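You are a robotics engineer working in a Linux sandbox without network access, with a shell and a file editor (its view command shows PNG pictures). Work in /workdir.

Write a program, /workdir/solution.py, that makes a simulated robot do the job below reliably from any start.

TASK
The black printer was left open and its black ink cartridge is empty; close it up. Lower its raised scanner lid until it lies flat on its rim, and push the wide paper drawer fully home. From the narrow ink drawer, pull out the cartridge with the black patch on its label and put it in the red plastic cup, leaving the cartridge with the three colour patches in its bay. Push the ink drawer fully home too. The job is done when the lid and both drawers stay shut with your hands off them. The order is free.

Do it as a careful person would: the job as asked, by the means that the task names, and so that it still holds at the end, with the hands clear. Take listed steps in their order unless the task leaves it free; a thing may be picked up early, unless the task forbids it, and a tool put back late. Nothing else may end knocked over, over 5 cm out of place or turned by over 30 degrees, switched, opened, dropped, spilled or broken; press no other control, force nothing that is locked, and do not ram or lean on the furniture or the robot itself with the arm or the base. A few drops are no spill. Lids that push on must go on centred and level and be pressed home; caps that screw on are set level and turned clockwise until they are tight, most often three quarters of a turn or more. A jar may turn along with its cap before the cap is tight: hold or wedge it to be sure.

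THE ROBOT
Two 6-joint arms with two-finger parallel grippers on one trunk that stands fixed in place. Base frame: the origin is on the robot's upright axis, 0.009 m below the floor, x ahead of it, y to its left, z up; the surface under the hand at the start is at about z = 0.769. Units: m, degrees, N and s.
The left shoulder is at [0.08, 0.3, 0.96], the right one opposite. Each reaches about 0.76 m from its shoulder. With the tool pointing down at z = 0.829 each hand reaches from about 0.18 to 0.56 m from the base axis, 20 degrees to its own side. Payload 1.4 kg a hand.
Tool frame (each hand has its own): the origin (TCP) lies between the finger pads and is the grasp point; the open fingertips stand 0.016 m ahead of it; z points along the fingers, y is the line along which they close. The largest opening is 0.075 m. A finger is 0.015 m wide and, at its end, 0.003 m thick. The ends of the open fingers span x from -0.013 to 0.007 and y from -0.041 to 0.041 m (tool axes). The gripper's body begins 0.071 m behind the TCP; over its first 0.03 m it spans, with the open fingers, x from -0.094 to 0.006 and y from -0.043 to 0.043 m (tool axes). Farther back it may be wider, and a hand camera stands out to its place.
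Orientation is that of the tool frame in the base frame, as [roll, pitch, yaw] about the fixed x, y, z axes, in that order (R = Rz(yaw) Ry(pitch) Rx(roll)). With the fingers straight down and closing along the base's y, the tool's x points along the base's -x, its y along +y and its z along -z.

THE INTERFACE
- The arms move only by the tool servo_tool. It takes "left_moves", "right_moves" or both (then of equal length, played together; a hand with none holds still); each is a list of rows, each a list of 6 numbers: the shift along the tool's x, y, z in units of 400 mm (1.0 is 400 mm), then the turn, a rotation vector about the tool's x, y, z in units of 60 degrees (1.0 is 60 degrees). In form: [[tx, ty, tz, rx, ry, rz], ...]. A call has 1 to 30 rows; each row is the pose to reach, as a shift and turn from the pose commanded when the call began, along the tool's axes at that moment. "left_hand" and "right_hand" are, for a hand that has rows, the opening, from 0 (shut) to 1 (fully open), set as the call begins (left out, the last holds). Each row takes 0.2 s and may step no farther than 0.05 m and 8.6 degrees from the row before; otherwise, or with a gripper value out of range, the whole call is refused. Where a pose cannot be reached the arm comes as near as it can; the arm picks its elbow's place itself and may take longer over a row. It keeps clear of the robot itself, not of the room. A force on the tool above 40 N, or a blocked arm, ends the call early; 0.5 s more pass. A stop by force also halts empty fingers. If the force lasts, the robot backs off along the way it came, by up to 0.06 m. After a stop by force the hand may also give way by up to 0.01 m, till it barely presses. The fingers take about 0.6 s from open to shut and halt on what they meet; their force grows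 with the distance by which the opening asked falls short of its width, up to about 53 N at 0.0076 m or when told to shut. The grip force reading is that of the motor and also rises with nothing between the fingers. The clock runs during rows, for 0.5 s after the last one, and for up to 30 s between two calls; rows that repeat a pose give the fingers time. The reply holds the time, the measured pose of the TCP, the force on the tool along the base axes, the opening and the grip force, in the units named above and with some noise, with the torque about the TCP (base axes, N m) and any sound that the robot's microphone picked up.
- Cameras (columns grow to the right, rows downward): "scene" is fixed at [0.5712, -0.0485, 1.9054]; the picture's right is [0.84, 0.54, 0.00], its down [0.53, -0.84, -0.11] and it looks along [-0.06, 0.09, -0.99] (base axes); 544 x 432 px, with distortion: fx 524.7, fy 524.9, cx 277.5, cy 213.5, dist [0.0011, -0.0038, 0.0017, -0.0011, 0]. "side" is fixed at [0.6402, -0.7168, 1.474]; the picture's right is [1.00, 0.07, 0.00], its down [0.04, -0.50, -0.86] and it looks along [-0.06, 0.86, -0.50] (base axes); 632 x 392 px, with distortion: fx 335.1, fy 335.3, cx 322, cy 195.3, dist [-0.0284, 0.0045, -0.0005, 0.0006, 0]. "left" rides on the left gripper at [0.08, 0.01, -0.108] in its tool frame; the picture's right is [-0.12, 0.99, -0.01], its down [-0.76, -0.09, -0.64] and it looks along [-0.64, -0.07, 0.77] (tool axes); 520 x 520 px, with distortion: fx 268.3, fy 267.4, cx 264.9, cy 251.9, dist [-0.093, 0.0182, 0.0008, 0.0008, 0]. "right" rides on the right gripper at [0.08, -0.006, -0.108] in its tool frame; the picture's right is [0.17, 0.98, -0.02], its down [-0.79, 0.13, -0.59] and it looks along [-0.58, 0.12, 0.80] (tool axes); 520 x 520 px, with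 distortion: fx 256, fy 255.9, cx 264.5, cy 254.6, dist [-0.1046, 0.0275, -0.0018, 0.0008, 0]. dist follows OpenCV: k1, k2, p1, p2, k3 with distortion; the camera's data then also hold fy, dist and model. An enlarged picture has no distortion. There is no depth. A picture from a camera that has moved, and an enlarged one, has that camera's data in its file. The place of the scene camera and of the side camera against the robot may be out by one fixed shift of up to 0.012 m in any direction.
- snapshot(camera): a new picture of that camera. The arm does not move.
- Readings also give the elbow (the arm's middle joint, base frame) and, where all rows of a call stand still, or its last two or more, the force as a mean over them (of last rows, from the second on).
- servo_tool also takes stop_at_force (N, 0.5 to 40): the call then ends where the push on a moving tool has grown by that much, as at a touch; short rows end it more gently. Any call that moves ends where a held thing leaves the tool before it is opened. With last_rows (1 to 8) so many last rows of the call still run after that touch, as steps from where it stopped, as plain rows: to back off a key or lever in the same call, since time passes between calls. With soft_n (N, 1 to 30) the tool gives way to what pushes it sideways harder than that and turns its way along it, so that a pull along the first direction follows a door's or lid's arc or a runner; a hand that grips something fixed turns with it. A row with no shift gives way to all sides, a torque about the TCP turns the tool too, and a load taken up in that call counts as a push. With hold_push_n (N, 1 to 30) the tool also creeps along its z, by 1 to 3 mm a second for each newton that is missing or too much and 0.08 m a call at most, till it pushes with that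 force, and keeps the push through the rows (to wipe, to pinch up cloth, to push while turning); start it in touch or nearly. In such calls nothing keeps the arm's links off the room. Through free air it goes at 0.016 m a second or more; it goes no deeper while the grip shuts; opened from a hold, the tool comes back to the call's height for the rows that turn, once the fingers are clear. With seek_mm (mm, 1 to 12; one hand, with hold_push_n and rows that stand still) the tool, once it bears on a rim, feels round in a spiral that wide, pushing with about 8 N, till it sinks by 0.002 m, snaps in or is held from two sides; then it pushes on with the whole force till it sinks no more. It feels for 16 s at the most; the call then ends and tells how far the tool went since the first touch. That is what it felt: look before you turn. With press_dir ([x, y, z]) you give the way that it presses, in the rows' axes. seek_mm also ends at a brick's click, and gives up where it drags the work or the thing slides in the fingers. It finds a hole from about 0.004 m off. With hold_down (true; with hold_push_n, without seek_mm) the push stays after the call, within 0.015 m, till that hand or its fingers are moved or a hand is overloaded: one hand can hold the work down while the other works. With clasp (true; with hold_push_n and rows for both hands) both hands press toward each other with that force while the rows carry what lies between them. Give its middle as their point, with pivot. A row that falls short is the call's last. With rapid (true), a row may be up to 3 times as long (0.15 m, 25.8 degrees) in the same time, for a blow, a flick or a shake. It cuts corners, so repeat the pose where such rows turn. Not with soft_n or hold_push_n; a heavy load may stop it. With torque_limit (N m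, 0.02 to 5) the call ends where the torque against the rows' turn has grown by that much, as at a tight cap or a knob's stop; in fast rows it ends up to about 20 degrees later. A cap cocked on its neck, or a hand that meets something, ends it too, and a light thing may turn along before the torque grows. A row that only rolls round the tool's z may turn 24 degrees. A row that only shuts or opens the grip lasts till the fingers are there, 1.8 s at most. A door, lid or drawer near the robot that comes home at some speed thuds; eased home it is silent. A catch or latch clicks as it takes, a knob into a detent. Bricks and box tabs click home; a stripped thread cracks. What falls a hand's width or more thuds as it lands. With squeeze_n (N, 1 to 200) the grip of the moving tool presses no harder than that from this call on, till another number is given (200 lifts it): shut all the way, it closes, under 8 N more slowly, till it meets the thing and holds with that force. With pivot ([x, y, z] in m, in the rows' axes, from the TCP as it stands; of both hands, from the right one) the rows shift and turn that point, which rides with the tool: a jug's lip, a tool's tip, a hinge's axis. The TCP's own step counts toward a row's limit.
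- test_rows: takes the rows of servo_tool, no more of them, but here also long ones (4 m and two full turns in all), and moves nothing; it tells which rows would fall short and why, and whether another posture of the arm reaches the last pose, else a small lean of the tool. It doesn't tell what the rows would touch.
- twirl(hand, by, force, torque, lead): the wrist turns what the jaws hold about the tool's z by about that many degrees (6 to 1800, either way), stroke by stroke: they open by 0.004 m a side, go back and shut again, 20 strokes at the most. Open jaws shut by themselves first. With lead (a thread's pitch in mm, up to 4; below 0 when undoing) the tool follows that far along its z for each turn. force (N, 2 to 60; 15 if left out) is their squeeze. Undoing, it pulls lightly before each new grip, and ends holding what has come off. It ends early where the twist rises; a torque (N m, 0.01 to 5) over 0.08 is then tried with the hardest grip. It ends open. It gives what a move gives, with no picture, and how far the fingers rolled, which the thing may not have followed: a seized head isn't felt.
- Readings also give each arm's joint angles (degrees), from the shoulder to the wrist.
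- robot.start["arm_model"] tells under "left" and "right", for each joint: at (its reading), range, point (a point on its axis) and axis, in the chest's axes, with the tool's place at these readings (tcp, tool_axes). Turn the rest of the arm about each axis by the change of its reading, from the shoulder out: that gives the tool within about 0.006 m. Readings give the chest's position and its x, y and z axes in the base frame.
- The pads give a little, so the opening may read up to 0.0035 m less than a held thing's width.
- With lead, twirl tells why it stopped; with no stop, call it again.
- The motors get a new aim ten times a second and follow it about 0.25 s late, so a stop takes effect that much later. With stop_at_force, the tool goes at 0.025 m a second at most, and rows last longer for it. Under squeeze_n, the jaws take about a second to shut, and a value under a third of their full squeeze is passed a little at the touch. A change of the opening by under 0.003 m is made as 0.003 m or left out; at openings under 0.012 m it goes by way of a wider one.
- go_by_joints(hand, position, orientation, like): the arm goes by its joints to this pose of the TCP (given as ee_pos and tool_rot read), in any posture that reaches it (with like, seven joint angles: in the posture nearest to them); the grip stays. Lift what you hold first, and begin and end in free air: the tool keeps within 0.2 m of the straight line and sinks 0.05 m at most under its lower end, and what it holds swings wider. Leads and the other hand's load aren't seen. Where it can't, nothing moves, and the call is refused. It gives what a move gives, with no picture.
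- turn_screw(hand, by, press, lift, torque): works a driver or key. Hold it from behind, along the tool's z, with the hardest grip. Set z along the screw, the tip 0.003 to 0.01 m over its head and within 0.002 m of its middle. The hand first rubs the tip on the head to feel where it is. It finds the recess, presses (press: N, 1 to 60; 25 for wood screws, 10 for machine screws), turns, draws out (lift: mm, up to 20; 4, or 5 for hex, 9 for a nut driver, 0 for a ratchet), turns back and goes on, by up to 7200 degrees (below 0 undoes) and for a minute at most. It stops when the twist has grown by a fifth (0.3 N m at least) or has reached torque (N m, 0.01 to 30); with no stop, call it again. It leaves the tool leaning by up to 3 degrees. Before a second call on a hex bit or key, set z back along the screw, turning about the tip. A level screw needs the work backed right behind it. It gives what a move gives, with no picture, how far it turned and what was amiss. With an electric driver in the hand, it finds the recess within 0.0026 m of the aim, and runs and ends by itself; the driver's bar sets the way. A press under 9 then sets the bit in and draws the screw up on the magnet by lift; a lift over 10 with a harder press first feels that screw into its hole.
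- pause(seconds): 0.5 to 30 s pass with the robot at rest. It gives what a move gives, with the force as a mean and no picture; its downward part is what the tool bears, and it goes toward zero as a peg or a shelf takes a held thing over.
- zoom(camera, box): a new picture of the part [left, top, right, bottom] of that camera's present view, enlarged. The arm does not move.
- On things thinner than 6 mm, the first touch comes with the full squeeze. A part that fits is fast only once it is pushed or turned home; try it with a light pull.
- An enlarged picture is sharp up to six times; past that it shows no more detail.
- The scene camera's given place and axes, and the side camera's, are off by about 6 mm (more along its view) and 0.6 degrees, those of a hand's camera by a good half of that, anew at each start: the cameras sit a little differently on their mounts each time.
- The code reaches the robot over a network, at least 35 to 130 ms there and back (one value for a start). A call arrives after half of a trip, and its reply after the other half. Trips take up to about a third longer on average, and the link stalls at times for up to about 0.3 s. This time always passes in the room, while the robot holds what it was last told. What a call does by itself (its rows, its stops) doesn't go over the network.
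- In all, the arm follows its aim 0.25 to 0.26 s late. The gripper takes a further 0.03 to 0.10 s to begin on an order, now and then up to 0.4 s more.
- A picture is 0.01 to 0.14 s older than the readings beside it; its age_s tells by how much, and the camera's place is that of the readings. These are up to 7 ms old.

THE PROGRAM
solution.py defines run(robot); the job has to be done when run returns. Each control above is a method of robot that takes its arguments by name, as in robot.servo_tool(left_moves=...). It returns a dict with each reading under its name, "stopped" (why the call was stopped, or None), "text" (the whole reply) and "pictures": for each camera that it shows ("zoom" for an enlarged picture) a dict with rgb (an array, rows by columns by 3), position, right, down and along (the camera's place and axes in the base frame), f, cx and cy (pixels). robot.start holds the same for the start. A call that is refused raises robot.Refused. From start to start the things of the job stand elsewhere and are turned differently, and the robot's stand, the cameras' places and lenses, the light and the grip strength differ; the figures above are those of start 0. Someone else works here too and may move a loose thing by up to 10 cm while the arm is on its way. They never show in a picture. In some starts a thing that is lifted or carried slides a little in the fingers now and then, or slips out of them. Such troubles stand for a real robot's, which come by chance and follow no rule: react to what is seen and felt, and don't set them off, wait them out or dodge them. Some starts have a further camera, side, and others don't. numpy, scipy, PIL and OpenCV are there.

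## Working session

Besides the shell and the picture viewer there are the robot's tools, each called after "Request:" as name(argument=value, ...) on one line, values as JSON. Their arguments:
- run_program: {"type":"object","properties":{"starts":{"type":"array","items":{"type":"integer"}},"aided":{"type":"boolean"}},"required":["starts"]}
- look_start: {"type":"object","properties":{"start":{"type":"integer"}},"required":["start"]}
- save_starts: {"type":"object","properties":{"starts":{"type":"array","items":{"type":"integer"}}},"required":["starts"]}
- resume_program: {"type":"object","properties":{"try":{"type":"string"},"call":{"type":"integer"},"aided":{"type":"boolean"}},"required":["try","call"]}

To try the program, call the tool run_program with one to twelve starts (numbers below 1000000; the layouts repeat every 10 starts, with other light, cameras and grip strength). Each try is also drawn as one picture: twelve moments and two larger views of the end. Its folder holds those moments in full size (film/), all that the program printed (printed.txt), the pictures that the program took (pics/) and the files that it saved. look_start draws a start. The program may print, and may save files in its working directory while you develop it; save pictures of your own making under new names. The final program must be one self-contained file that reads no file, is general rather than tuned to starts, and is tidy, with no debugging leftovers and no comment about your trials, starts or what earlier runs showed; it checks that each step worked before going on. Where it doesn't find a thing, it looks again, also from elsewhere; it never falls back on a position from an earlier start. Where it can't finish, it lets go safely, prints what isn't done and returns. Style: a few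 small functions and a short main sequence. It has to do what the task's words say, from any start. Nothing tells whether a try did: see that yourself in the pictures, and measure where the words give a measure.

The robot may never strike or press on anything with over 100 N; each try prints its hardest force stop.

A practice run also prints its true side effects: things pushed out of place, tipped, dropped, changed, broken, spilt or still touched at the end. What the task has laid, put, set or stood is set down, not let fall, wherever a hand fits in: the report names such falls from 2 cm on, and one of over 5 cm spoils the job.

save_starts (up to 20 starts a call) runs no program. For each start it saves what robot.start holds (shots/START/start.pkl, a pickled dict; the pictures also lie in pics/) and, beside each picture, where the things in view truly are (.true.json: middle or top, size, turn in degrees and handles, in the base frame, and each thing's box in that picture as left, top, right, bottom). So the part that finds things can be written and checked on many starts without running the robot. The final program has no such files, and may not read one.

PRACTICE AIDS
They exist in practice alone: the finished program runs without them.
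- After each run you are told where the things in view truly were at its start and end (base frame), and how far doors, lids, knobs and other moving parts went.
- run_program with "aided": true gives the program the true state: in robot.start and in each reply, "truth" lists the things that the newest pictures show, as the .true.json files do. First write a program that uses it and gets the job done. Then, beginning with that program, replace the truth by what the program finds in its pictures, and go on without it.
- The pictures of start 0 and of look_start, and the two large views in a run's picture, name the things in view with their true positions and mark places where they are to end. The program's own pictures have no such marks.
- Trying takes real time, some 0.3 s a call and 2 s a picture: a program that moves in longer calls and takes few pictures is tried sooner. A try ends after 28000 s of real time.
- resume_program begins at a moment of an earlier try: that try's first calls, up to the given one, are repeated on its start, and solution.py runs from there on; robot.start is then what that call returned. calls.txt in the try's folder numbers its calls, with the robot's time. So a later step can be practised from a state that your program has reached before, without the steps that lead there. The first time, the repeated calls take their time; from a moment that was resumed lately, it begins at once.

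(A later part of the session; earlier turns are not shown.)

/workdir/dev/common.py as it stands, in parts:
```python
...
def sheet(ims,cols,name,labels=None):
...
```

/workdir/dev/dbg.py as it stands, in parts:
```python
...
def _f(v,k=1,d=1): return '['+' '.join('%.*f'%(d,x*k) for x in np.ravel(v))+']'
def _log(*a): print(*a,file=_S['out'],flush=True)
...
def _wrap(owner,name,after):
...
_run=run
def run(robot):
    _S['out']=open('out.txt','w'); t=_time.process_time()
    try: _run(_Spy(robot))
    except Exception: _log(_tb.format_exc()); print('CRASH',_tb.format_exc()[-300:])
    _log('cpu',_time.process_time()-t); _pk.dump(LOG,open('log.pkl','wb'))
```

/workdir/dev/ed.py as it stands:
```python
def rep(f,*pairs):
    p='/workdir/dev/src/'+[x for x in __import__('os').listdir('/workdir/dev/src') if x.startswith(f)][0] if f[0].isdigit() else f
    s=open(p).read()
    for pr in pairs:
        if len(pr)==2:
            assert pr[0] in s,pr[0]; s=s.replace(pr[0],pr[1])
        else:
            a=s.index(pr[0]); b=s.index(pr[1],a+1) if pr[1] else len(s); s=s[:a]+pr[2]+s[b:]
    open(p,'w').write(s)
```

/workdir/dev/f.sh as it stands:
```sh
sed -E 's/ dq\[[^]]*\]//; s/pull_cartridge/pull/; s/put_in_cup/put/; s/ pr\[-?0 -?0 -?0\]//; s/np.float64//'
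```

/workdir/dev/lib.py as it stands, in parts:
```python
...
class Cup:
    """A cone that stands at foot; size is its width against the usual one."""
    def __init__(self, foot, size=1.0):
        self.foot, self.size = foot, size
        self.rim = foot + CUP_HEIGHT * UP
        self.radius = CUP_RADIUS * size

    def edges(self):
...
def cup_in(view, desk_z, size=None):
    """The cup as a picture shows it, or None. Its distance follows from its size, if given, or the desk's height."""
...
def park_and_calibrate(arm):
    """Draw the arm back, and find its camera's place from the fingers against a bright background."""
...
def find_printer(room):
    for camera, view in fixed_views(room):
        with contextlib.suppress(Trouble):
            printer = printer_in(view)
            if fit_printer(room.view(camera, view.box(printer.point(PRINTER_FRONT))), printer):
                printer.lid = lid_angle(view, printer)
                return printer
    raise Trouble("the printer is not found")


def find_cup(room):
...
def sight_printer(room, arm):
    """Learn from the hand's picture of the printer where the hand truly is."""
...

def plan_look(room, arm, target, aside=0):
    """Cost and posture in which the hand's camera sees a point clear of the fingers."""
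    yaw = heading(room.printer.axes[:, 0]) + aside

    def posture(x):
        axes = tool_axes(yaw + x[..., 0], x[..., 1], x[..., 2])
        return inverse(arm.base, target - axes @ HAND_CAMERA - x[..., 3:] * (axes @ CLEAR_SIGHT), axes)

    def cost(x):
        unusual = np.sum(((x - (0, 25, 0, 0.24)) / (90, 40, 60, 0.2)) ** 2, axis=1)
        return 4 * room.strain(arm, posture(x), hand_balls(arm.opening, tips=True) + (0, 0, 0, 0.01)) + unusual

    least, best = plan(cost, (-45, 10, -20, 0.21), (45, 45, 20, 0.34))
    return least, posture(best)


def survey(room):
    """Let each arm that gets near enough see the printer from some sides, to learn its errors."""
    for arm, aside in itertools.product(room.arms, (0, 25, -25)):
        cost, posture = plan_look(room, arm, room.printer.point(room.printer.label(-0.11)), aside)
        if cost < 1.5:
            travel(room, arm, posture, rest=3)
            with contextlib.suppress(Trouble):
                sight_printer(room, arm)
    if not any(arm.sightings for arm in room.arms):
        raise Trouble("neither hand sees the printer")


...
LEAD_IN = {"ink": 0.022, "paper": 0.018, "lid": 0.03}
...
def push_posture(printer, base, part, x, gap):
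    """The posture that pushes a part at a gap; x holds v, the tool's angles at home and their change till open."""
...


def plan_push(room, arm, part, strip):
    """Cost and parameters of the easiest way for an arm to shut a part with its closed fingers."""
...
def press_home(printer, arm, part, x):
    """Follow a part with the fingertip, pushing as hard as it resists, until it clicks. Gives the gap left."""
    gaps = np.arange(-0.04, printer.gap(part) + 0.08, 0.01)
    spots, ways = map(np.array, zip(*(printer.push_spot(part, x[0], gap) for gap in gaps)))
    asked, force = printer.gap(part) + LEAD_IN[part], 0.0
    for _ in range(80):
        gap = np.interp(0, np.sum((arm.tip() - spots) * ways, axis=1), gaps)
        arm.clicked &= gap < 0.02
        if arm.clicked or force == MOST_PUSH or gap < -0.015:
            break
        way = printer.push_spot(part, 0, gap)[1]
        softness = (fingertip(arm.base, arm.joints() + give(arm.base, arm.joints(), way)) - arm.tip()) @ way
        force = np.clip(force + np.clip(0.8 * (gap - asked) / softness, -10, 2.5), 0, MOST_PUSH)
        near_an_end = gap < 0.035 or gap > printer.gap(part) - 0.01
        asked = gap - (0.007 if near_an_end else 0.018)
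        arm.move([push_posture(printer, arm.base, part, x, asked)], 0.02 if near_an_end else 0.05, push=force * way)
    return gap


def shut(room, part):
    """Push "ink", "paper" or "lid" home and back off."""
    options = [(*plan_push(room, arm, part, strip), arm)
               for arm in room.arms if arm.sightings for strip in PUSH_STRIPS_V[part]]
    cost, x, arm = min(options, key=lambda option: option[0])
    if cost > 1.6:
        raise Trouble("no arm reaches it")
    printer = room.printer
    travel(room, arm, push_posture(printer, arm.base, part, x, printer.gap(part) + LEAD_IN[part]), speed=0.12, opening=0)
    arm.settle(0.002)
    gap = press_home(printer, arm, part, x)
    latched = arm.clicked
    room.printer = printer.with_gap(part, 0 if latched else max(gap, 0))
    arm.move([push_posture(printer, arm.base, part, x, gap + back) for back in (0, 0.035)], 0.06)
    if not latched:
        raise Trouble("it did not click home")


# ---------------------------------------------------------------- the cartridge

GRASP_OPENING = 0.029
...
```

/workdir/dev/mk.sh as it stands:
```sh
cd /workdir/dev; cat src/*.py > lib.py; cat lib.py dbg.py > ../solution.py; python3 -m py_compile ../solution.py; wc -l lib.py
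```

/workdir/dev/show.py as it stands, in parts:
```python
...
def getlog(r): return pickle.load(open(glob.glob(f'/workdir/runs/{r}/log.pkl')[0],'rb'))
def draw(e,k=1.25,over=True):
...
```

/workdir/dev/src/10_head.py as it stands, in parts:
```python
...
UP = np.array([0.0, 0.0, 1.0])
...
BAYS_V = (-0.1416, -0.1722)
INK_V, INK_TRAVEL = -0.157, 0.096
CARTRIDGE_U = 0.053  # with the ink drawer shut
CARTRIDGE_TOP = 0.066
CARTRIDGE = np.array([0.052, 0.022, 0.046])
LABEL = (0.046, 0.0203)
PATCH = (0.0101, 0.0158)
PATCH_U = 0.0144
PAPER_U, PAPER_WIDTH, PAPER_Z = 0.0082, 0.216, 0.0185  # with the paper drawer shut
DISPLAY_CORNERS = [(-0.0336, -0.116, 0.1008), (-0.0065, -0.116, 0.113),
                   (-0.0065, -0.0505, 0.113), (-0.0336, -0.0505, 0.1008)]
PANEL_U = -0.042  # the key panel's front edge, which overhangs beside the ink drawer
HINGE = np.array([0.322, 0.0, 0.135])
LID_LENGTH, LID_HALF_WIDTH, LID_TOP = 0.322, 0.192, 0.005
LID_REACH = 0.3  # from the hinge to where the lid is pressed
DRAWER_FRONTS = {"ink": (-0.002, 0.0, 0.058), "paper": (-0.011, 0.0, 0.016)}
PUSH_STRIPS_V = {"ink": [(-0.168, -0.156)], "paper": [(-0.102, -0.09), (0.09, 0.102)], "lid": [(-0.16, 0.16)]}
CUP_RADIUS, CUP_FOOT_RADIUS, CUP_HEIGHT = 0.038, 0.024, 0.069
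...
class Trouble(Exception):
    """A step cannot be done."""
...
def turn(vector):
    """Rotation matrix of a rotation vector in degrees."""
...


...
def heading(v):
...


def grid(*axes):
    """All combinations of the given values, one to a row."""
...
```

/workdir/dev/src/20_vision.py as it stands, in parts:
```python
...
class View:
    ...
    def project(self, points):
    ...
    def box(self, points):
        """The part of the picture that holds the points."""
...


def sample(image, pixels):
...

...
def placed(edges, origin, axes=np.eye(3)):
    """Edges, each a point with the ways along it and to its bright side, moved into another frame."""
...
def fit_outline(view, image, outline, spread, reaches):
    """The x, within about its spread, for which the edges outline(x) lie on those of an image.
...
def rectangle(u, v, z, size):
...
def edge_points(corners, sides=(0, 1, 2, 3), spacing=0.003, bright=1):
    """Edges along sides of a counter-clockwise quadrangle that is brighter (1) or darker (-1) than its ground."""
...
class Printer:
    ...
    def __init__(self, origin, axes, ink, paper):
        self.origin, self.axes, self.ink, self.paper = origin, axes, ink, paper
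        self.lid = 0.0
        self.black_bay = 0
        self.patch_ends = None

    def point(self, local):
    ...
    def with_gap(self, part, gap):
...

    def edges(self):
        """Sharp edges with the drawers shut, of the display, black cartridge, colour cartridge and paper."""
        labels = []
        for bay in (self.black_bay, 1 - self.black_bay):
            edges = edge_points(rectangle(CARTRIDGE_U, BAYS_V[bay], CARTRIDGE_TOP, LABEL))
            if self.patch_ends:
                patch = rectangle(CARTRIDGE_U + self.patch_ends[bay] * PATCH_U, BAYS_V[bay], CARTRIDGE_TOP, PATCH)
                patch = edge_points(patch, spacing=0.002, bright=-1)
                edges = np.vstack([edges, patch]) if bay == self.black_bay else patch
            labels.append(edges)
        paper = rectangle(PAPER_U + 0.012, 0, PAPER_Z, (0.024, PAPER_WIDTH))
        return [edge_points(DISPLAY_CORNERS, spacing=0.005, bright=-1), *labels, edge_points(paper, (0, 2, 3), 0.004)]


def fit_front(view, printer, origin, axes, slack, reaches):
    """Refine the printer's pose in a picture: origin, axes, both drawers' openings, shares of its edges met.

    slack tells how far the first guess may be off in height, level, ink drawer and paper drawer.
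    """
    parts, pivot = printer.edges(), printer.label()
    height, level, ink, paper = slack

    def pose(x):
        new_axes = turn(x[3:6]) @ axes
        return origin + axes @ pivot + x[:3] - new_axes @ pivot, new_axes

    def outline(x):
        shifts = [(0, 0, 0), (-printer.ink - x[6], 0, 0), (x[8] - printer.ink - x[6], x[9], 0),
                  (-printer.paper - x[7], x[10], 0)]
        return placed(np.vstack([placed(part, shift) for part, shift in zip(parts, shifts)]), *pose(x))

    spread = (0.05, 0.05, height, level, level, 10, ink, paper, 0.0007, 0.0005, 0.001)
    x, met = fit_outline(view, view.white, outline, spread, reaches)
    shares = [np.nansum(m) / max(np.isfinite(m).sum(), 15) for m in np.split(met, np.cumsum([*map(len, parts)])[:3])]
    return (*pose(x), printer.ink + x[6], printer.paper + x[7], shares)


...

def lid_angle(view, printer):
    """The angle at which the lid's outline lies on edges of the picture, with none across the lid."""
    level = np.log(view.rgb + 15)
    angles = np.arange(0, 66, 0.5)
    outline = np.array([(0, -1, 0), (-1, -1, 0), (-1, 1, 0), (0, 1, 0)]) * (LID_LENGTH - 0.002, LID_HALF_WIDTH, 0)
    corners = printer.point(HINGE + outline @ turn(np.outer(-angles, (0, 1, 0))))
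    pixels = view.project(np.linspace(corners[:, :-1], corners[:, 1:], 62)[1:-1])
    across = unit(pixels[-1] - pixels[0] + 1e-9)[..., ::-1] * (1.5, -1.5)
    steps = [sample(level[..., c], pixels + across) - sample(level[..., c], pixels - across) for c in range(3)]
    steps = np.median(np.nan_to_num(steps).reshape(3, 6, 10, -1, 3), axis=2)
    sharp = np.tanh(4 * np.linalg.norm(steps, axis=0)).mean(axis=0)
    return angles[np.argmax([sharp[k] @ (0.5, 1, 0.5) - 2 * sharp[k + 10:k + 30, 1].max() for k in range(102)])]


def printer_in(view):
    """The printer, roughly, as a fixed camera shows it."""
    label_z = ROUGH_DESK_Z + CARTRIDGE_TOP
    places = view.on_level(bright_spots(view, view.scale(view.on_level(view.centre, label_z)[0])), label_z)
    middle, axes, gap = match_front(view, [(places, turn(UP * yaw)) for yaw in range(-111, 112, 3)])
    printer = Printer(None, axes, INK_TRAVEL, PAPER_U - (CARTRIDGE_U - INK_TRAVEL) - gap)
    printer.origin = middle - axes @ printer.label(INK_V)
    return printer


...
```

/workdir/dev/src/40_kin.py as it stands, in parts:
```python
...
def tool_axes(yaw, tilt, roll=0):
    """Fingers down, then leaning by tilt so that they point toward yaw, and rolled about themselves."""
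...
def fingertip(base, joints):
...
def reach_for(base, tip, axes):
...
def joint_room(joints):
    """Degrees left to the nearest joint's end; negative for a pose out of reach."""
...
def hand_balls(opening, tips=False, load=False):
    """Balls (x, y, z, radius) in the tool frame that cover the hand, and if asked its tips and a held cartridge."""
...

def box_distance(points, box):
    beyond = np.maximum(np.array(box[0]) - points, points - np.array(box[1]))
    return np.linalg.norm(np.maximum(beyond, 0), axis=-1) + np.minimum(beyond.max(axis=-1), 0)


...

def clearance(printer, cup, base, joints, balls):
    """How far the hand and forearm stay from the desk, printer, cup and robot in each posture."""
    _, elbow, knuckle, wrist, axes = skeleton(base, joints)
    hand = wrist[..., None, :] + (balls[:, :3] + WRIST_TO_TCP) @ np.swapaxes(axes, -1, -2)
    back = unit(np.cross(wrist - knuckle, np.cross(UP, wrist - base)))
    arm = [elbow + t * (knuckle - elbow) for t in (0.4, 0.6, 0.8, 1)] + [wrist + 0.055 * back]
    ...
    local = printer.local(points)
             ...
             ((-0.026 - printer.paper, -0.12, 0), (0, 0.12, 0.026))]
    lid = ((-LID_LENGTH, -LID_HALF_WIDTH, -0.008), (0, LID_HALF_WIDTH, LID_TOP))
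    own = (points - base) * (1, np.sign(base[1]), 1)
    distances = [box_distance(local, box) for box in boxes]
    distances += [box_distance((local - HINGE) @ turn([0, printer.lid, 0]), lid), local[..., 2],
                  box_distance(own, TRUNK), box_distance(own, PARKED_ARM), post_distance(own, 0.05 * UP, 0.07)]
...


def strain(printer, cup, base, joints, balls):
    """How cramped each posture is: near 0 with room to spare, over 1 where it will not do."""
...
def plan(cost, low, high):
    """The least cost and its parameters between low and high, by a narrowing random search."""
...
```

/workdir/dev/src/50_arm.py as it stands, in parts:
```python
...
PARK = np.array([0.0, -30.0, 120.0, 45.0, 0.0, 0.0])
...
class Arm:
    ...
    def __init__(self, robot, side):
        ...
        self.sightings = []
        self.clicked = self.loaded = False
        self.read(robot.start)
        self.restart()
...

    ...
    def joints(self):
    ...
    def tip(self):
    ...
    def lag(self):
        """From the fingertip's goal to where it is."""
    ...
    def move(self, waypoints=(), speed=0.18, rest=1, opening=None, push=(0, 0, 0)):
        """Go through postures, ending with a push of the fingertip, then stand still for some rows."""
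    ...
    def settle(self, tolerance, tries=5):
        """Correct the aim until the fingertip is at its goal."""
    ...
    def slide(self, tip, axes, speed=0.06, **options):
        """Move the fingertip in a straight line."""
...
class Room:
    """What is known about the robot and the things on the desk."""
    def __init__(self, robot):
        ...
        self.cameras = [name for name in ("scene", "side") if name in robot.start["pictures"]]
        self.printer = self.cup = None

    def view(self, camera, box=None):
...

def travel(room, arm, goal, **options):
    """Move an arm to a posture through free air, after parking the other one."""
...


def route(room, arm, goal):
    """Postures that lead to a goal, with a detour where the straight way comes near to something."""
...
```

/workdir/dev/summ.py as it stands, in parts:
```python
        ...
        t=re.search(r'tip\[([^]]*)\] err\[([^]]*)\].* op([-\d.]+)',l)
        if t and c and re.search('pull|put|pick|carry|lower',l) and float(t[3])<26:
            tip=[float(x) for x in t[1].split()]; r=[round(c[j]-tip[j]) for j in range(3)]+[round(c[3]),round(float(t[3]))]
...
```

View /workdir/tmp/a.png

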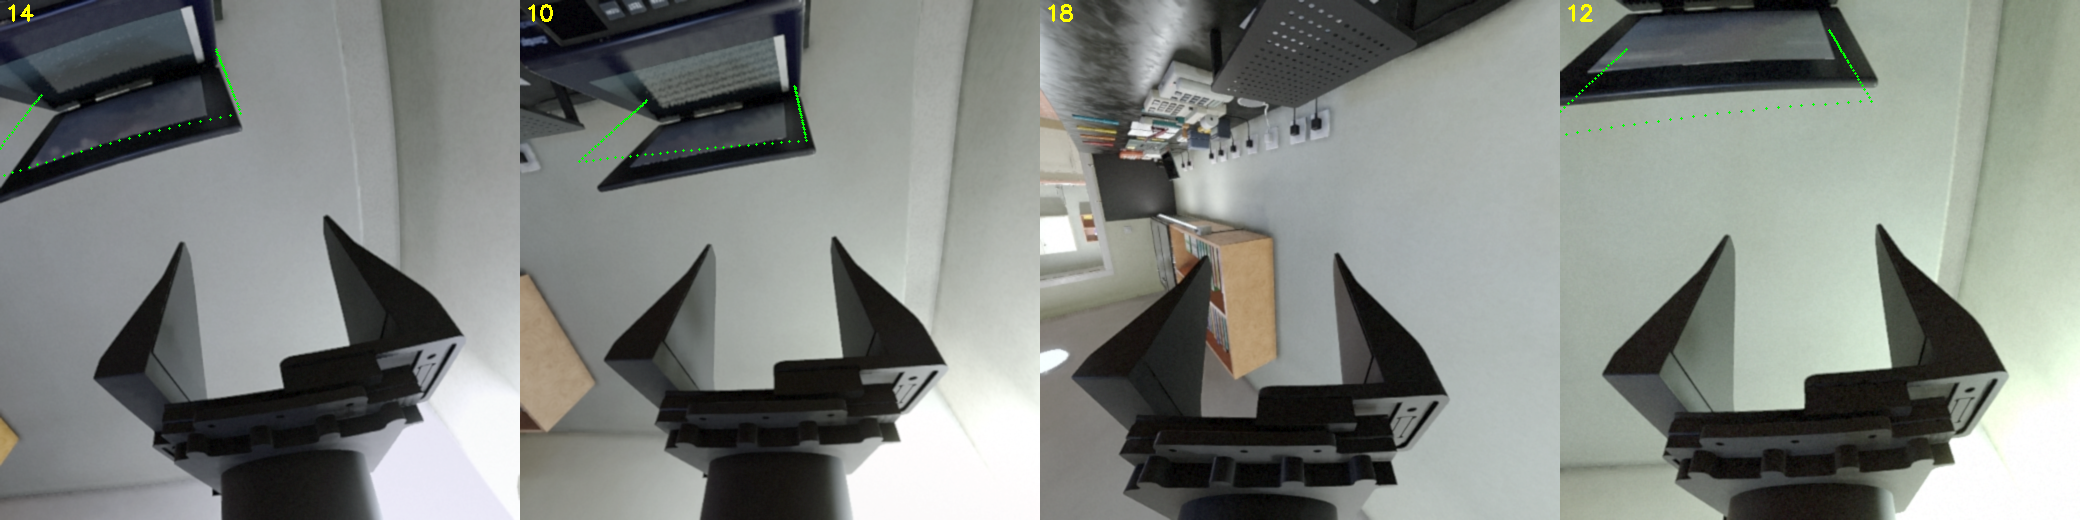

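```bash
cd /workdir/dev; cat > t21.py <<'EOF'
from show import *
ims=[];lab=[]
for k in (0,1,2):
  for s in (10,11,12,13,14,16,17,18):
    L=[e for e in getlog(f'013_start{s}') if e['who']=='put_in_cup']
    ims.append(cv2.resize(draw(L[k],1,False)[:400,60:460],(250,250),interpolation=cv2.INTER_AREA)); lab.append(s)
sheet(ims,8,'a.png',lab)
EOF
python3 t21.py
```

```text
(no output)
```

View /workdir/tmp/a.png

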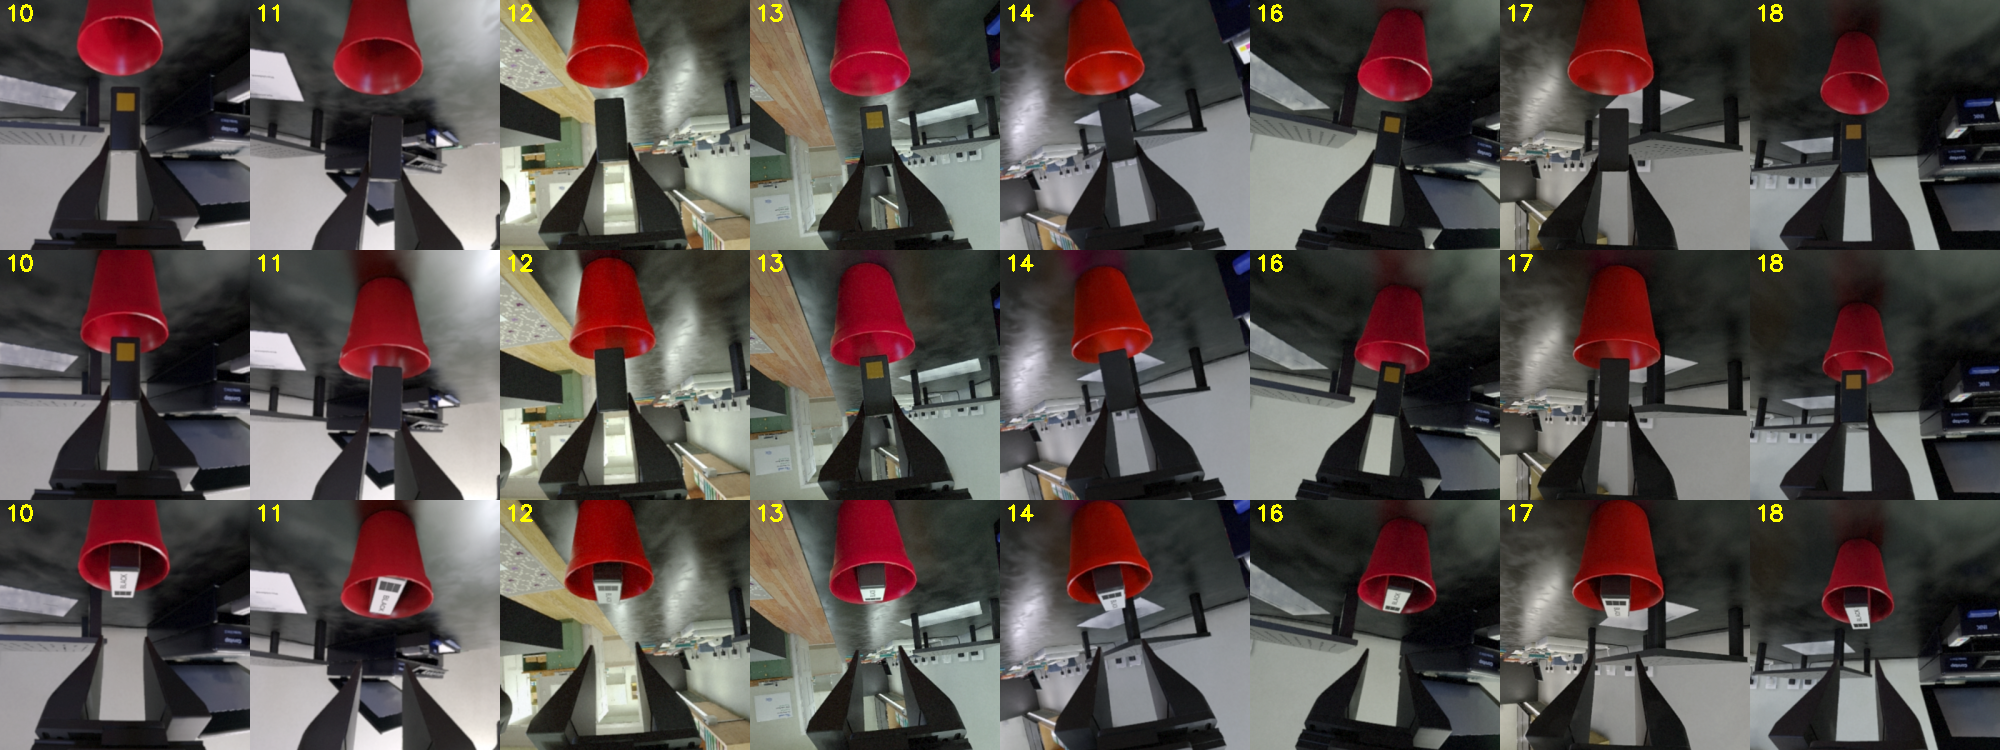

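```bash
cd /workdir/dev; cp -r src src_v13; cat > e.py <<'EOF'
from ed import rep
rep('10',("LID_REACH = 0.3 ","LID_TRAVEL = 70.0\nLID_REACH = 0.3 "))
rep('20',
("        self.lid = 0.0\n        self.black_bay = 0\n","        self.lid = LID_TRAVEL  # until it is measured\n        self.black_bay, self.seated = 0, True\n"),
("    def edges(self):\n        \"\"\"Sharp","def fit_front",'''    def label_edges(self, bay):
        """The outlines of a label and, once it is known, of its patch, from the label's middle."""
        outlines = [edge_points(rectangle(0, 0, 0, LABEL))]
        if self.patch_ends:
            outlines.append(edge_points(rectangle(self.patch_ends[bay] * PATCH_U, 0, 0, PATCH), spacing=0.002, bright=-1))
        return outlines

    def edges(self):
        """Sharp edges with the drawers shut, of the display, black cartridge, colour cartridge and paper."""
        black, colour = ([placed(part, (CARTRIDGE_U, BAYS_V[bay], CARTRIDGE_TOP)) for part in self.label_edges(bay)]
                         for bay in (self.black_bay, 1 - self.black_bay))
        paper = edge_points(rectangle(PAPER_U + 0.012, 0, PAPER_Z, (0.024, PAPER_WIDTH)), (0, 2, 3), 0.004)
        display = edge_points(DISPLAY_CORNERS, spacing=0.005, bright=-1)
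        return [display, np.vstack(black) if self.seated else colour[0], colour[-1], paper]


'''),
("def lid_angle","def printer_in",'''def label_near(view, edges, guesses, axes):
    """The middle of the label with these edges near one of the guessed places, or None."""
    def fit(guess):
        x, met = fit_outline(view, view.white, lambda x: placed(edges, guess + x[:3], turn(x[3:]) @ axes),
                             (0.01, 0.01, 0.002, 5, 5, 5), (0.007, 0.004, 0.002, 0.001))
        return np.mean(met == 1), guess + x[:3]

    met, middle = max(map(fit, guesses), key=lambda result: result[0])
    return middle if met > 0.65 else None


def lid_angle(view, printer):
    """The angle at which the lid's front edge ends the printer's dark outline in a picture from the front; or None."""
    angles = np.arange(-3, LID_TRAVEL + 3, 0.5)
    edge = grid((-LID_LENGTH,), np.linspace(-0.17, 0.17, 35), (LID_TOP,))
    level = sample(np.log(view.white + 15), view.project(printer.point(HINGE + edge @ turn(np.outer(-angles, (0, 1, 0))))))
    rise = np.nan_to_num(np.tanh(level[6:] - level[:-6]))
    score = rise.sum(axis=1) / np.maximum(np.count_nonzero(rise, axis=1), 15)
    return angles[score.argmax() + 4] if score.max() > 0.4 else None


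'''))
rep('40',
("def box_distance","def clearance",'''def outside(*beyond):
    """Signed distance from a body, given how far a point lies beyond each of its bounds."""
    return np.linalg.norm(np.maximum(beyond, 0), axis=0) + np.minimum(np.max(beyond, axis=0), 0)


def box_distance(points, box):
    return outside(*np.moveaxis(np.maximum(np.array(box[0]) - points, points - np.array(box[1])), -1, 0))


def post_distance(points, top, radius):
    return outside(np.linalg.norm((points - top)[..., :2], axis=-1) - radius, points[..., 2] - top[2])


def lid_distance(local, angle):
    """Distance from the lid together with the space under it."""
    u, v, z = np.moveaxis((local - HINGE) @ turn([0, angle, 0]), -1, 0)
    return outside(z - LID_TOP, np.hypot(u, z) - LID_LENGTH, abs(v) - LID_HALF_WIDTH)


'''),
("    lid = ((-LID_LENGTH, -LID_HALF_WIDTH, -0.008), (0, LID_HALF_WIDTH, LID_TOP))\n",""),
("box_distance((local - HINGE) @ turn([0, printer.lid, 0]), lid)","lid_distance(local, printer.lid)"))
rep('50',
("        self.clicked = self.loaded = False\n","        self.clicked = False\n        self.hold = None  # how it carries the cartridge\n"),
("def travel",None,'''def route(room, arm, start, goal):
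    """Cost and postures of a way between two postures, with a detour where the straight one comes near to something."""
    balls = hand_balls(arm.opening, tips=True, load=bool(arm.hold))
    ends = np.array([start, goal])
    free_at_ends = clearance(room.printer, room.cup, arm.base, ends, balls)[:, None, None]

    def cost(detours):
        via = ends.mean(axis=0) + detours
        path = np.concatenate([np.linspace(end, via, 13)[1:] for end in ends])
        away = np.linalg.norm(fingertip(arm.base, path) - fingertip(arm.base, ends)[:, None, None], axis=-1)
        wanted = np.minimum((free_at_ends - 0.003 + 0.15 * away).min(axis=0), 0.028)
        lack = np.maximum(wanted - clearance(room.printer, room.cup, arm.base, path, balls), 0).max(axis=0)
        return lack / 0.01 + np.maximum(5 - joint_room(via), 0) + np.linalg.norm(detours, axis=-1) / 300

    if cost(np.zeros((1, 6)))[0] < 0.1:
        return 0, [goal]
    least, detour = plan(cost, np.full(6, -45), np.full(6, 45))
    return least, [ends.mean(axis=0) + detour, goal]


def travel(room, arm, goal, **options):
    """Move an arm to a posture through free air, by way of its park if need be, after parking the other one."""
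    if goal is not PARK:
        park(room, but=arm)
    legs = [route(room, arm, arm.goal, goal)]
    if legs[0][0] > 0.8 and goal is not PARK:
        legs = [route(room, arm, arm.goal, PARK), route(room, arm, PARK, goal)]
    if max(cost for cost, _ in legs) > 1.5:
        raise Trouble(f"the {arm.side} arm has no free way")
    arm.move([posture for _, postures in legs for posture in postures], **options)


def park(room, but=None):
    for arm in room.arms:
        if arm is not but and abs(arm.goal - PARK).max() > 8:
            travel(room, arm, PARK)
'''))
rep('60',
("                printer.lid = lid_angle(view, printer)\n","                room.first_view = camera, view\n"),
("def plan_look(room, arm, target, aside=0):","def plan_look(room, arm, target, aside=0, tilt=25):"),
("tool_axes(yaw + x[..., 0], x[..., 1], x[..., 2])","tool_axes(yaw + x[..., 0], tilt + x[..., 1], x[..., 2])"),
("(0, 25, 0, 0.24)","(0, 0, 0, 0.24)"),
("(-45, 10, -20, 0.21), (45, 45, 20, 0.34)","(-45, -15, -20, 0.21), (45, 20, 20, 0.34)"),
("def survey",None,'''def looks(room, arms, target, tilt=25):
    """Bring the arms in turn to postures that see a point of the printer from several sides."""
    for arm, aside in itertools.product(arms, (0, 25, -25)):
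        cost, posture = plan_look(room, arm, room.printer.point(target), aside, tilt)
        if cost < 1.5:
            travel(room, arm, posture, rest=3)
            yield arm


def survey(room):
    """Let each arm that gets near enough see the printer, to learn its errors."""
    for arm in looks(room, room.arms, room.printer.label(-0.11)):
        with contextlib.suppress(Trouble):
            sight_printer(room, arm)
    if not room.able_arms():
        raise Trouble("neither hand sees the printer")


def find_lid(room):
    for arm in looks(room, room.able_arms()[::-1], (-0.04, 0, 0.26), tilt=100):
        angle = lid_angle(arm.view(), room.printer)
        if angle is not None:
            return angle
    raise Trouble("the lid's edge is not seen")
'''))
rep('50',("self.printer = self.cup = None\n",'''self.printer = self.cup = self.first_view = None

    def able_arms(self):
        """The arms whose errors are known."""
        return [arm for arm in self.arms if arm.sightings]
'''))
rep('70',
("until it clicks. Gives the gap left.\"\"\"","until it clicks.\n\n    Gives the gap left and the last force.\n    \"\"\""),
("    return gap\n","    return gap, force\n"),
("def shut",None,'''def shut(room, part):
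    """Push "ink", "paper" or "lid" home and back off."""
    if part == "lid":
        room.printer.lid = find_lid(room)
    room.cup = cup_in(room.view("scene"), room.printer.origin[2]) or room.cup
    options = [(*plan_push(room, arm, part, strip), arm) for arm in room.able_arms() for strip in PUSH_STRIPS_V[part]]
    cost, x, arm = min(options, key=lambda option: option[0])
    if cost > 1.6:
        raise Trouble("no arm reaches it")
    printer = room.printer
    travel(room, arm, push_posture(printer, arm.base, part, x, printer.gap(part) + LEAD_IN[part]), speed=0.12, opening=0)
    arm.settle(0.002)
    gap, force = press_home(printer, arm, part, x)
    home = arm.clicked or (gap < 0.003 and force > 15)
    if home or gap > 0:
        room.printer = printer.with_gap(part, 0 if home else gap)
    arm.move([push_posture(printer, arm.base, part, x, gap + back) for back in (0, 0.035)], 0.06)
    if not home:
        raise Trouble("it did not click home")
'''))
open('src/80_cartridge.py','w').write('''

# ---------------------------------------------------------------- taking the cartridge

GRASP_OPENING = 0.029
GRASP_DEPTH = 0.0105


class Hold:
    """How a hand takes the cartridge: the tool's tilt, and the fingertip ahead of its middle and under its top.

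    size is the cartridge's along the hand's heading, between the fingers and upward.
    """

    def __init__(self, tilt, ahead=0.0, depth=GRASP_DEPTH, size=CARTRIDGE):
        self.tilt, self.ahead, self.size = tilt, ahead, size
        self.middle = (-ahead, 0, depth - size[2] / 2) @ tool_axes(0, tilt)  # from the fingertip, in tool axes
        self.swing = 90 * (size[1] > size[2])  # that turns a narrow side of it down

    def pose(self, underside, yaw, tilt):
        """Fingertip and tool axes that put the cartridge over a point, with its lowest edge at that height."""
        swing, axes = np.radians(tilt - self.tilt), tool_axes(yaw, tilt)
        drop = (abs(np.sin(swing)) * self.size[0] + abs(np.cos(swing)) * self.size[2]) / 2
        return underside + np.multiply.outer(drop, UP) - axes @ self.middle, axes


def over_bay(printer, hold, height, back=0.0, aside=0.0):
    underside = printer.point(printer.label() + (-back, aside, height - CARTRIDGE[2]))
    return hold.pose(underside, heading(printer.axes[:, 0]), hold.tilt)


def plan_pull(room, arm):
    """Cost and hold of the easiest way for an arm to pull the cartridge, as near its middle as may be."""
    holds = [Hold(*x) for x in grid(range(40, 59), np.arange(-0.014, 0.005, 0.002))]
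    postures = [[reach_for(arm.base, *over_bay(room.printer, hold, h, aside=0.002)) for hold in holds] for h in (0, 0.06)]
    low, high = room.strain(arm, np.array(postures), hand_balls(GRASP_OPENING))
    unusual = [((hold.tilt - 48) / 12) ** 2 + 80 * abs(hold.ahead - 0.004) for hold in holds]
    costs = low + high + 5 * np.maximum(low - 0.6, 0) + unusual
    return costs.min(), holds[costs.argmin()]


def plan_release(room, arm, hold, spot):
    """Cost, heading and tilt of the easiest way for an arm to lower the cartridge to a spot, narrow side down."""
    def cost(x):
        postures = np.array([reach_for(arm.base, *hold.pose(spot + h * UP, *x.T)) for h in (0.08, 0)])
        strains = strain(room.printer, None, arm.base, postures, hand_balls(hold.size[1]))
        return strains.max(axis=0) + (postures[1, :, 4] / 150) ** 2 + abs(abs(x[:, 1] - hold.tilt) - hold.swing) / 25

    least, angles = plan(cost, (-150, -45), (150, 65))
    return least, *angles


def check_hold(arm, hold):
    if abs(arm.opening - hold.size[1]) > 0.2 * hold.size[1]:
        arm.hold = None
        raise Trouble("the cartridge is not between the fingers")


def straddle(room, arm, hold):
    """Bring the open fingers down on both sides of the black cartridge in its bay."""
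    printer = room.printer
    outward = np.sign(BAYS_V[printer.black_bay] - INK_V)
    back = max(printer.label()[0] + hold.ahead - PANEL_U + 0.014, 0.004)
    travel(room, arm, reach_for(arm.base, *over_bay(printer, hold, 0.09, back + 0.02)), opening=GRASP_OPENING, rest=3)
    sight_printer(room, arm)
    arm.slide(*over_bay(printer, hold, 0.035 + 0.002 * (hold.tilt - 40), back, 0.001 * outward), rest=2)
    sight_printer(room, arm)
    # The inner finger enters midway between the cartridges, and moves over as its thicker part follows.
    for height, aside, tolerance in np.array([(28, 1, 3), (18, 1, 1.5), (9, 1.5, 2.5), (0, 2.8, 2.5)]) / 1000:
        arm.slide(*over_bay(printer, hold, height, back * height / 0.028, aside * outward), 0.03)
        if arm.lag()[2] > 0.007:
            raise Trouble("the fingers do not get down beside the cartridge")
        arm.settle(tolerance)


def pull_cartridge(room):
    """Grip the black cartridge across its width and draw it up out of its bay."""
    printer = room.printer
    options = [(*plan_pull(room, arm), arm) for arm in room.able_arms()]
    _, hold, arm = min(options, key=lambda o: o[0] + plan_release(room, o[2], o[1], room.cup.seat)[0])
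    straddle(room, arm, hold)
    arm.move(opening=0, rest=3)
    check_hold(arm, hold)
    printer.seated, low = False, arm.tip()[2]
    for height in np.arange(0.012, 0.13, 0.01):
        arm.slide(*over_bay(printer, hold, height), 0.03)
        if arm.tip()[2] > low + 0.042:
            break
    else:
        raise Trouble("the cartridge does not come out")
    arm.slide(*over_bay(printer, hold, 0.075, 0.015, -0.005), 0.04)
    arm.hold = hold
    check_hold(arm, hold)


# ---------------------------------------------------------------- putting it in the cup

def seen_from_above(room, arm, yaw):
    """The level step from the held cartridge to the cup, by its label in the scene camera; or None."""
    expected = arm.tip() + arm.pose()[1] @ arm.hold.middle + CARTRIDGE[2] / 2 * UP
    view = room.view("scene", room.first_view[1].box(Cup(room.cup.foot + 0.04 * UP, 2).edges()[:, 0]))
    edges, axes = np.vstack(room.printer.label_edges(room.printer.black_bay)), turn(yaw * UP)
    guesses = expected + np.outer(np.arange(-0.018, 0.02, 0.006), axes[:, 0])
    label = label_near(view, edges[edges[:, 0, 0] > 0], guesses, axes)
    cup = cup_in(view, room.printer.origin[2])
    return None if label is None or cup is None else (cup.rim - label) * (1, 1, 0)


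def hover_over_cup(room, arm):
    """Carry the cartridge over the cup, wherever that stands by now. Gives the hand's heading and tilt."""
    for _ in range(5):
        cost, *angles = plan_release(room, arm, arm.hold, room.cup.seat)
        if cost > 2.5:
            raise Trouble("the cup is out of reach")
        travel(room, arm, reach_for(arm.base, *arm.hold.pose(room.cup.rim + 0.04 * UP, *angles)), speed=0.1, rest=3)
        check_hold(arm, arm.hold)
        expected, seen = room.cup, cup_in(arm.view(), room.printer.origin[2], room.cup.size)
        room.cup = seen or find_cup(room)
        if seen and np.linalg.norm(seen.rim - expected.rim) < 0.025:
            return angles
    raise Trouble("the hand does not see the cup under it")


def lower_and_let_go(arm, spot, angles):
    """Lower the cartridge to a spot, or until it rests on something, open the fingers and rise."""
    hold = arm.hold
    for height in (0.037, 0.027, 0.017, 0.008, 0):
        arm.slide(*hold.pose(spot + height * UP, *angles), 0.03)
        if arm.lag()[2] > 0.005:
            break
    arm.move([arm.joints()], opening=arm.opening + 0.012, rest=3)
    arm.hold = None
    arm.slide(*hold.pose(spot + 0.06 * UP, *angles), rest=2)


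def put_in_cup(room, arm):
    angles = hover_over_cup(room, arm)
    spot = room.cup.seat
    for _ in range(4):
        arm.slide(*arm.hold.pose(spot + 0.05 * UP, *angles), rest=2)
        check_hold(arm, arm.hold)
        step = seen_from_above(room, arm, angles[0])
        if step is None:
            room.cup = cup_in(arm.view(), room.printer.origin[2], room.cup.size) or find_cup(room)
            step = (room.cup.seat - spot - arm.lag()) * (1, 1, 0)
        if np.linalg.norm(step) > 0.035:
            raise Trouble("the cup has been moved")
        spot = spot + 0.8 * step
        if np.linalg.norm(step) < 0.003:
            break
    lower_and_let_go(arm, spot, angles)
    arm.view()
''')
rep('30',("        self.rim = foot + CUP_HEIGHT * UP\n","        self.rim = foot + CUP_HEIGHT * UP\n        self.seat = self.rim - 0.029 * UP  # just over where the cartridge's underside meets its wall\n"))
open('src/90_run.py','w').write('''

def run(robot):
    room = Room(robot)
    for arm in room.arms:
        park_and_calibrate(arm)
    room.printer = find_printer(room)
    room.cup = find_cup(room)
    survey(room)
    try:
        pull_cartridge(room)
        put_in_cup(room, next(arm for arm in room.arms if arm.hold))
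    except Trouble as trouble:
        print(trouble)
    park(room)
    room.view('scene', room.view('scene').box(room.printer.point(grid((-0.25, 0.01), (-0.45, -0.1), (0.02,)))))
    room.printer.ink = 0.1
    for part in ("ink", "paper", "lid"):
        try:
            shut(room, part)
        except Trouble as trouble:
            print(part, trouble)
    park(room)
''')
EOF
python3 e.py; cat >> dbg.py <<'EOF'
_wrap(None,'seen_from_above',lambda w,r,*a,**k:_log('  above',r is not None and _f(r@_S['room'].printer.axes,1e3)))
EOF
sed -i "s/re.search('pull|put|pick|carry|lower',l)/re.search('pull|put|pick|hover|lower',l)/" summ.py; sh mk.sh
```

```text
1123 lib.py
```

Request:
run_program(starts=[18], aided=true)

```text
start 18: the program ran to its end; ended at 170 s after 115 calls; force stops 0; side effects: none; picture: runs/014_start18/film.png
truly, at the start (base frame, m): printer scanner lid middle [0.383, 0.735, 0.991], turned to 34.2 degrees (shut 0.0, open 70.0); printer paper drawer middle [0.301, 0.637, 0.773], slid to 0.08 (shut 0.0, open 0.29); black ink cartridge middle [0.341, 0.464, 0.806], turned 140.0 degrees; plastic cup middle [0.398, 0.233, 0.797], turned 151.0 degrees; printer ink drawer middle [0.356, 0.457, 0.796], slid to 0.1 (shut 0.0, open 0.1); colour ink cartridge middle [0.365, 0.444, 0.806], turned -40.0 degrees; printer head clean key middle [0.27, 0.556, 0.87], slid to -0.0 (shut 0.0, open 0.003); printer test page key middle [0.249, 0.574, 0.87], slid to -0.0 (shut 0.0, open 0.003); printer scan key middle [0.227, 0.592, 0.87], slid to -0.0 (shut 0.0, open 0.003); desk pencil drawer middle [0.646, 0.163, 0.694], slid to 0.0 (shut 0.0, open 0.28); printer photo key middle [0.206, 0.61, 0.87], slid to -0.0 (shut 0.0,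 open 0.003); stack of copy paper middle [0.306, 0.643, 0.777], turned -40.0 degrees; perforated monitor riser middle [0.781, 0.325, 0.818], turned -30.0 degrees; printer copy key middle [0.184, 0.628, 0.87], slid to -0.0 (shut 0.0, open 0.003); printer output tray middle [0.342, 0.685, 0.798], slid to 0.0 (shut 0.0, open 0.15); printer power key middle [0.163, 0.646, 0.87], slid to -0.0 (shut 0.0, open 0.003)
truly, at the end (base frame, m): printer scanner lid middle [0.365, 0.713, 0.9], turned to -0.0 degrees (shut 0.0, open 70.0); printer paper drawer middle [0.353, 0.698, 0.773], slid to 0.0 (shut 0.0, open 0.29); black ink cartridge middle [0.397, 0.233, 0.82], turned 138.0 degrees; plastic cup middle [0.397, 0.233, 0.797], turned 151.0 degrees; printer ink drawer middle [0.42, 0.534, 0.796], slid to 0.0 (shut 0.0, open 0.1); printer head clean key middle [0.27, 0.556, 0.87], slid to -0.0 (shut 0.0, open 0.003); printer test page key middle [0.249, 0.574, 0.87], slid to -0.0 (shut 0.0, open 0.003); colour ink cartridge middle [0.429, 0.521, 0.806], turned -40.0 degrees; printer scan key middle [0.227, 0.592, 0.87], slid to -0.0 (shut 0.0, open 0.003); printer photo key middle [0.206, 0.61, 0.87], slid to -0.0 (shut 0.0, open 0.003); printer copy key middle [0.184, 0.628, 0.87], slid to -0.0 (shut 0.0, open 0.003); printer power key middle [0.163, 0.646, 0.87], slid to -0.0 (shut 0.0, open 0.003)
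truly, parts that move: printer scanner lid turns from 0 (shut) to 70 (open) degrees: 34.2 at the start, -0 to 34.2 on the way, -0 at the end; printer paper drawer slides from 0 (shut) to 290 (open) mm: 80 at the start, -0 to 80 on the way, 0 at the end; printer ink drawer slides from 0 (shut) to 100 (open) mm: 100 at the start, -0 to 100 on the way, 0 at the end; printer head clean key slides from 0 (shut) to 3 (open) mm: -0 at the start, -0 to -0 on the way, -0 at the end; printer test page key slides from 0 (shut) to 3 (open) mm: -0 at the start, -0 to -0 on the way, -0 at the end; printer scan key slides from 0 (shut) to 3 (open) mm: -0 at the start, -0 to -0 on the way, -0 at the end; desk pencil drawer slides from 0 (shut) to 280 (open) mm: 0 at the start, 0 to 0 on the way, 0 at the end; printer photo key slides from 0 (shut) to 3 (open) mm: -0 at the start, -0 to -0 on the way, -0 at the end
```

```bash
cd /workdir/dev; sed -n '/hover/,/plan plan_push/p' ../runs/014_start18/out.txt | sh f.sh | sed -E 's/ ft\[[^]]*\]//; s/ i[0-9.]+ p[0-9.]+ l[0-9.]+//' | head -30; grep -B3 "  lid " ../runs/014_start18/out.txt | cut -c1-80; cat > t22.py <<'EOF'
from show import *
L=getlog(sys.argv[1]); E=[e for e in L if e['who'] in sys.argv[2:]]
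sheet([draw(e,500/max(e['view']['rgb'].shape),False) for e in E],4,'a.png',[e['who'] for e in E])
EOF
python3 t22.py 014_start18 seen_from_above find_lid run
```

```text
41 l hover_over_cup/travel tip[-193.0 -329.1 141.9] err[-0.8 3.0 -2.6] op21.1 | c[-190 -327 130] t1 cup[-188 -333 34]
  view 11 hover_over_cup left
  cup ('[-191.2 -335.3 -0.1]', (0.984))
43 l put/slide tip[-197.6 -333.6 121.1] err[-2.4 1.6 -4.2] op21.1 | c[-194 -331 109] t1 cup[-188 -333 34]
  view 12 seen_from_above scene
  cup ('[-188.4 -332.4 0.0]', (0.989))
  above [4.6 -1.7 0.0]
45 l put/slide tip[-193.3 -335.2 121.1] err[-1.7 1.4 -4.2] op21.1 | c[-192 -333 109] t1 cup[-188 -333 34]
  view 13 seen_from_above scene
  cup ('[-188.3 -332.4 0.0]', (0.988))
  above [2.3 0.8 -0.0]
47 l lower_and_let_go/slide tip[-191.4 -334.4 110.2] err[-1.7 1.5 -2.1] op21.1 | c[-189 -333 98] t1 cup[-188 -333 34]
48 l lower_and_let_go/slide tip[-191.9 -334.8 99.6] err[-2.2 1.1 -2.8] op21.1 | c[-189 -333 87] t1 cup[-188 -333 34]
49 l lower_and_let_go/slide tip[-192.2 -333.2 88.0] err[-2.5 2.8 -4.3] op21.1 | c[-189 -332 76] t1 cup[-188 -333 34]
50 l lower_and_let_go/slide tip[-191.9 -334.4 80.5] err[-2.1 1.5 -2.8] op21.1 | c[-189 -333 69] t1 cup[-188 -333 34]
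51 l lower_and_let_go/slide tip[-191.8 -333.9 73.3] err[-2.1 2.0 -2.1] op21.1 | c[-189 -333 61] t1 cup[-189 -332 34]
52 l lower_and_let_go tip[-193.8 -332.4 71.7] err[-2.0 1.5 -1.6] op33.2 | c[-189 -332 57] t1 cup[-189 -332 34]
53 l lower_and_let_go/slide tip[-190.6 -335.2 135.8] err[-0.9 0.8 0.5] op33.2
  view 14 put left
55 l park/travel tip[-168.2 -261.7 284.0] err[1.8 -1.6 9.9] op33.2
  view 15 run scene
  view 16 run scene
  view 17 shut scene
  cup ('[-190.6 -333.4 0.0]', (1.025))
  plan plan_push 0.34 [-0.17 14.61 59.77 120.75 4.01 -11.07 8.86]
  plan route 0.10 [29.44 -2.76 -2.35 1.54 5.94 -2.26]
89 l looks/travel tip[-105.1 -35.9 276.1] err[-1.5 1.6 -3.1] dq[-0.19 0.22 -0.64
  view 19 find_lid left
  lid 33.5
```

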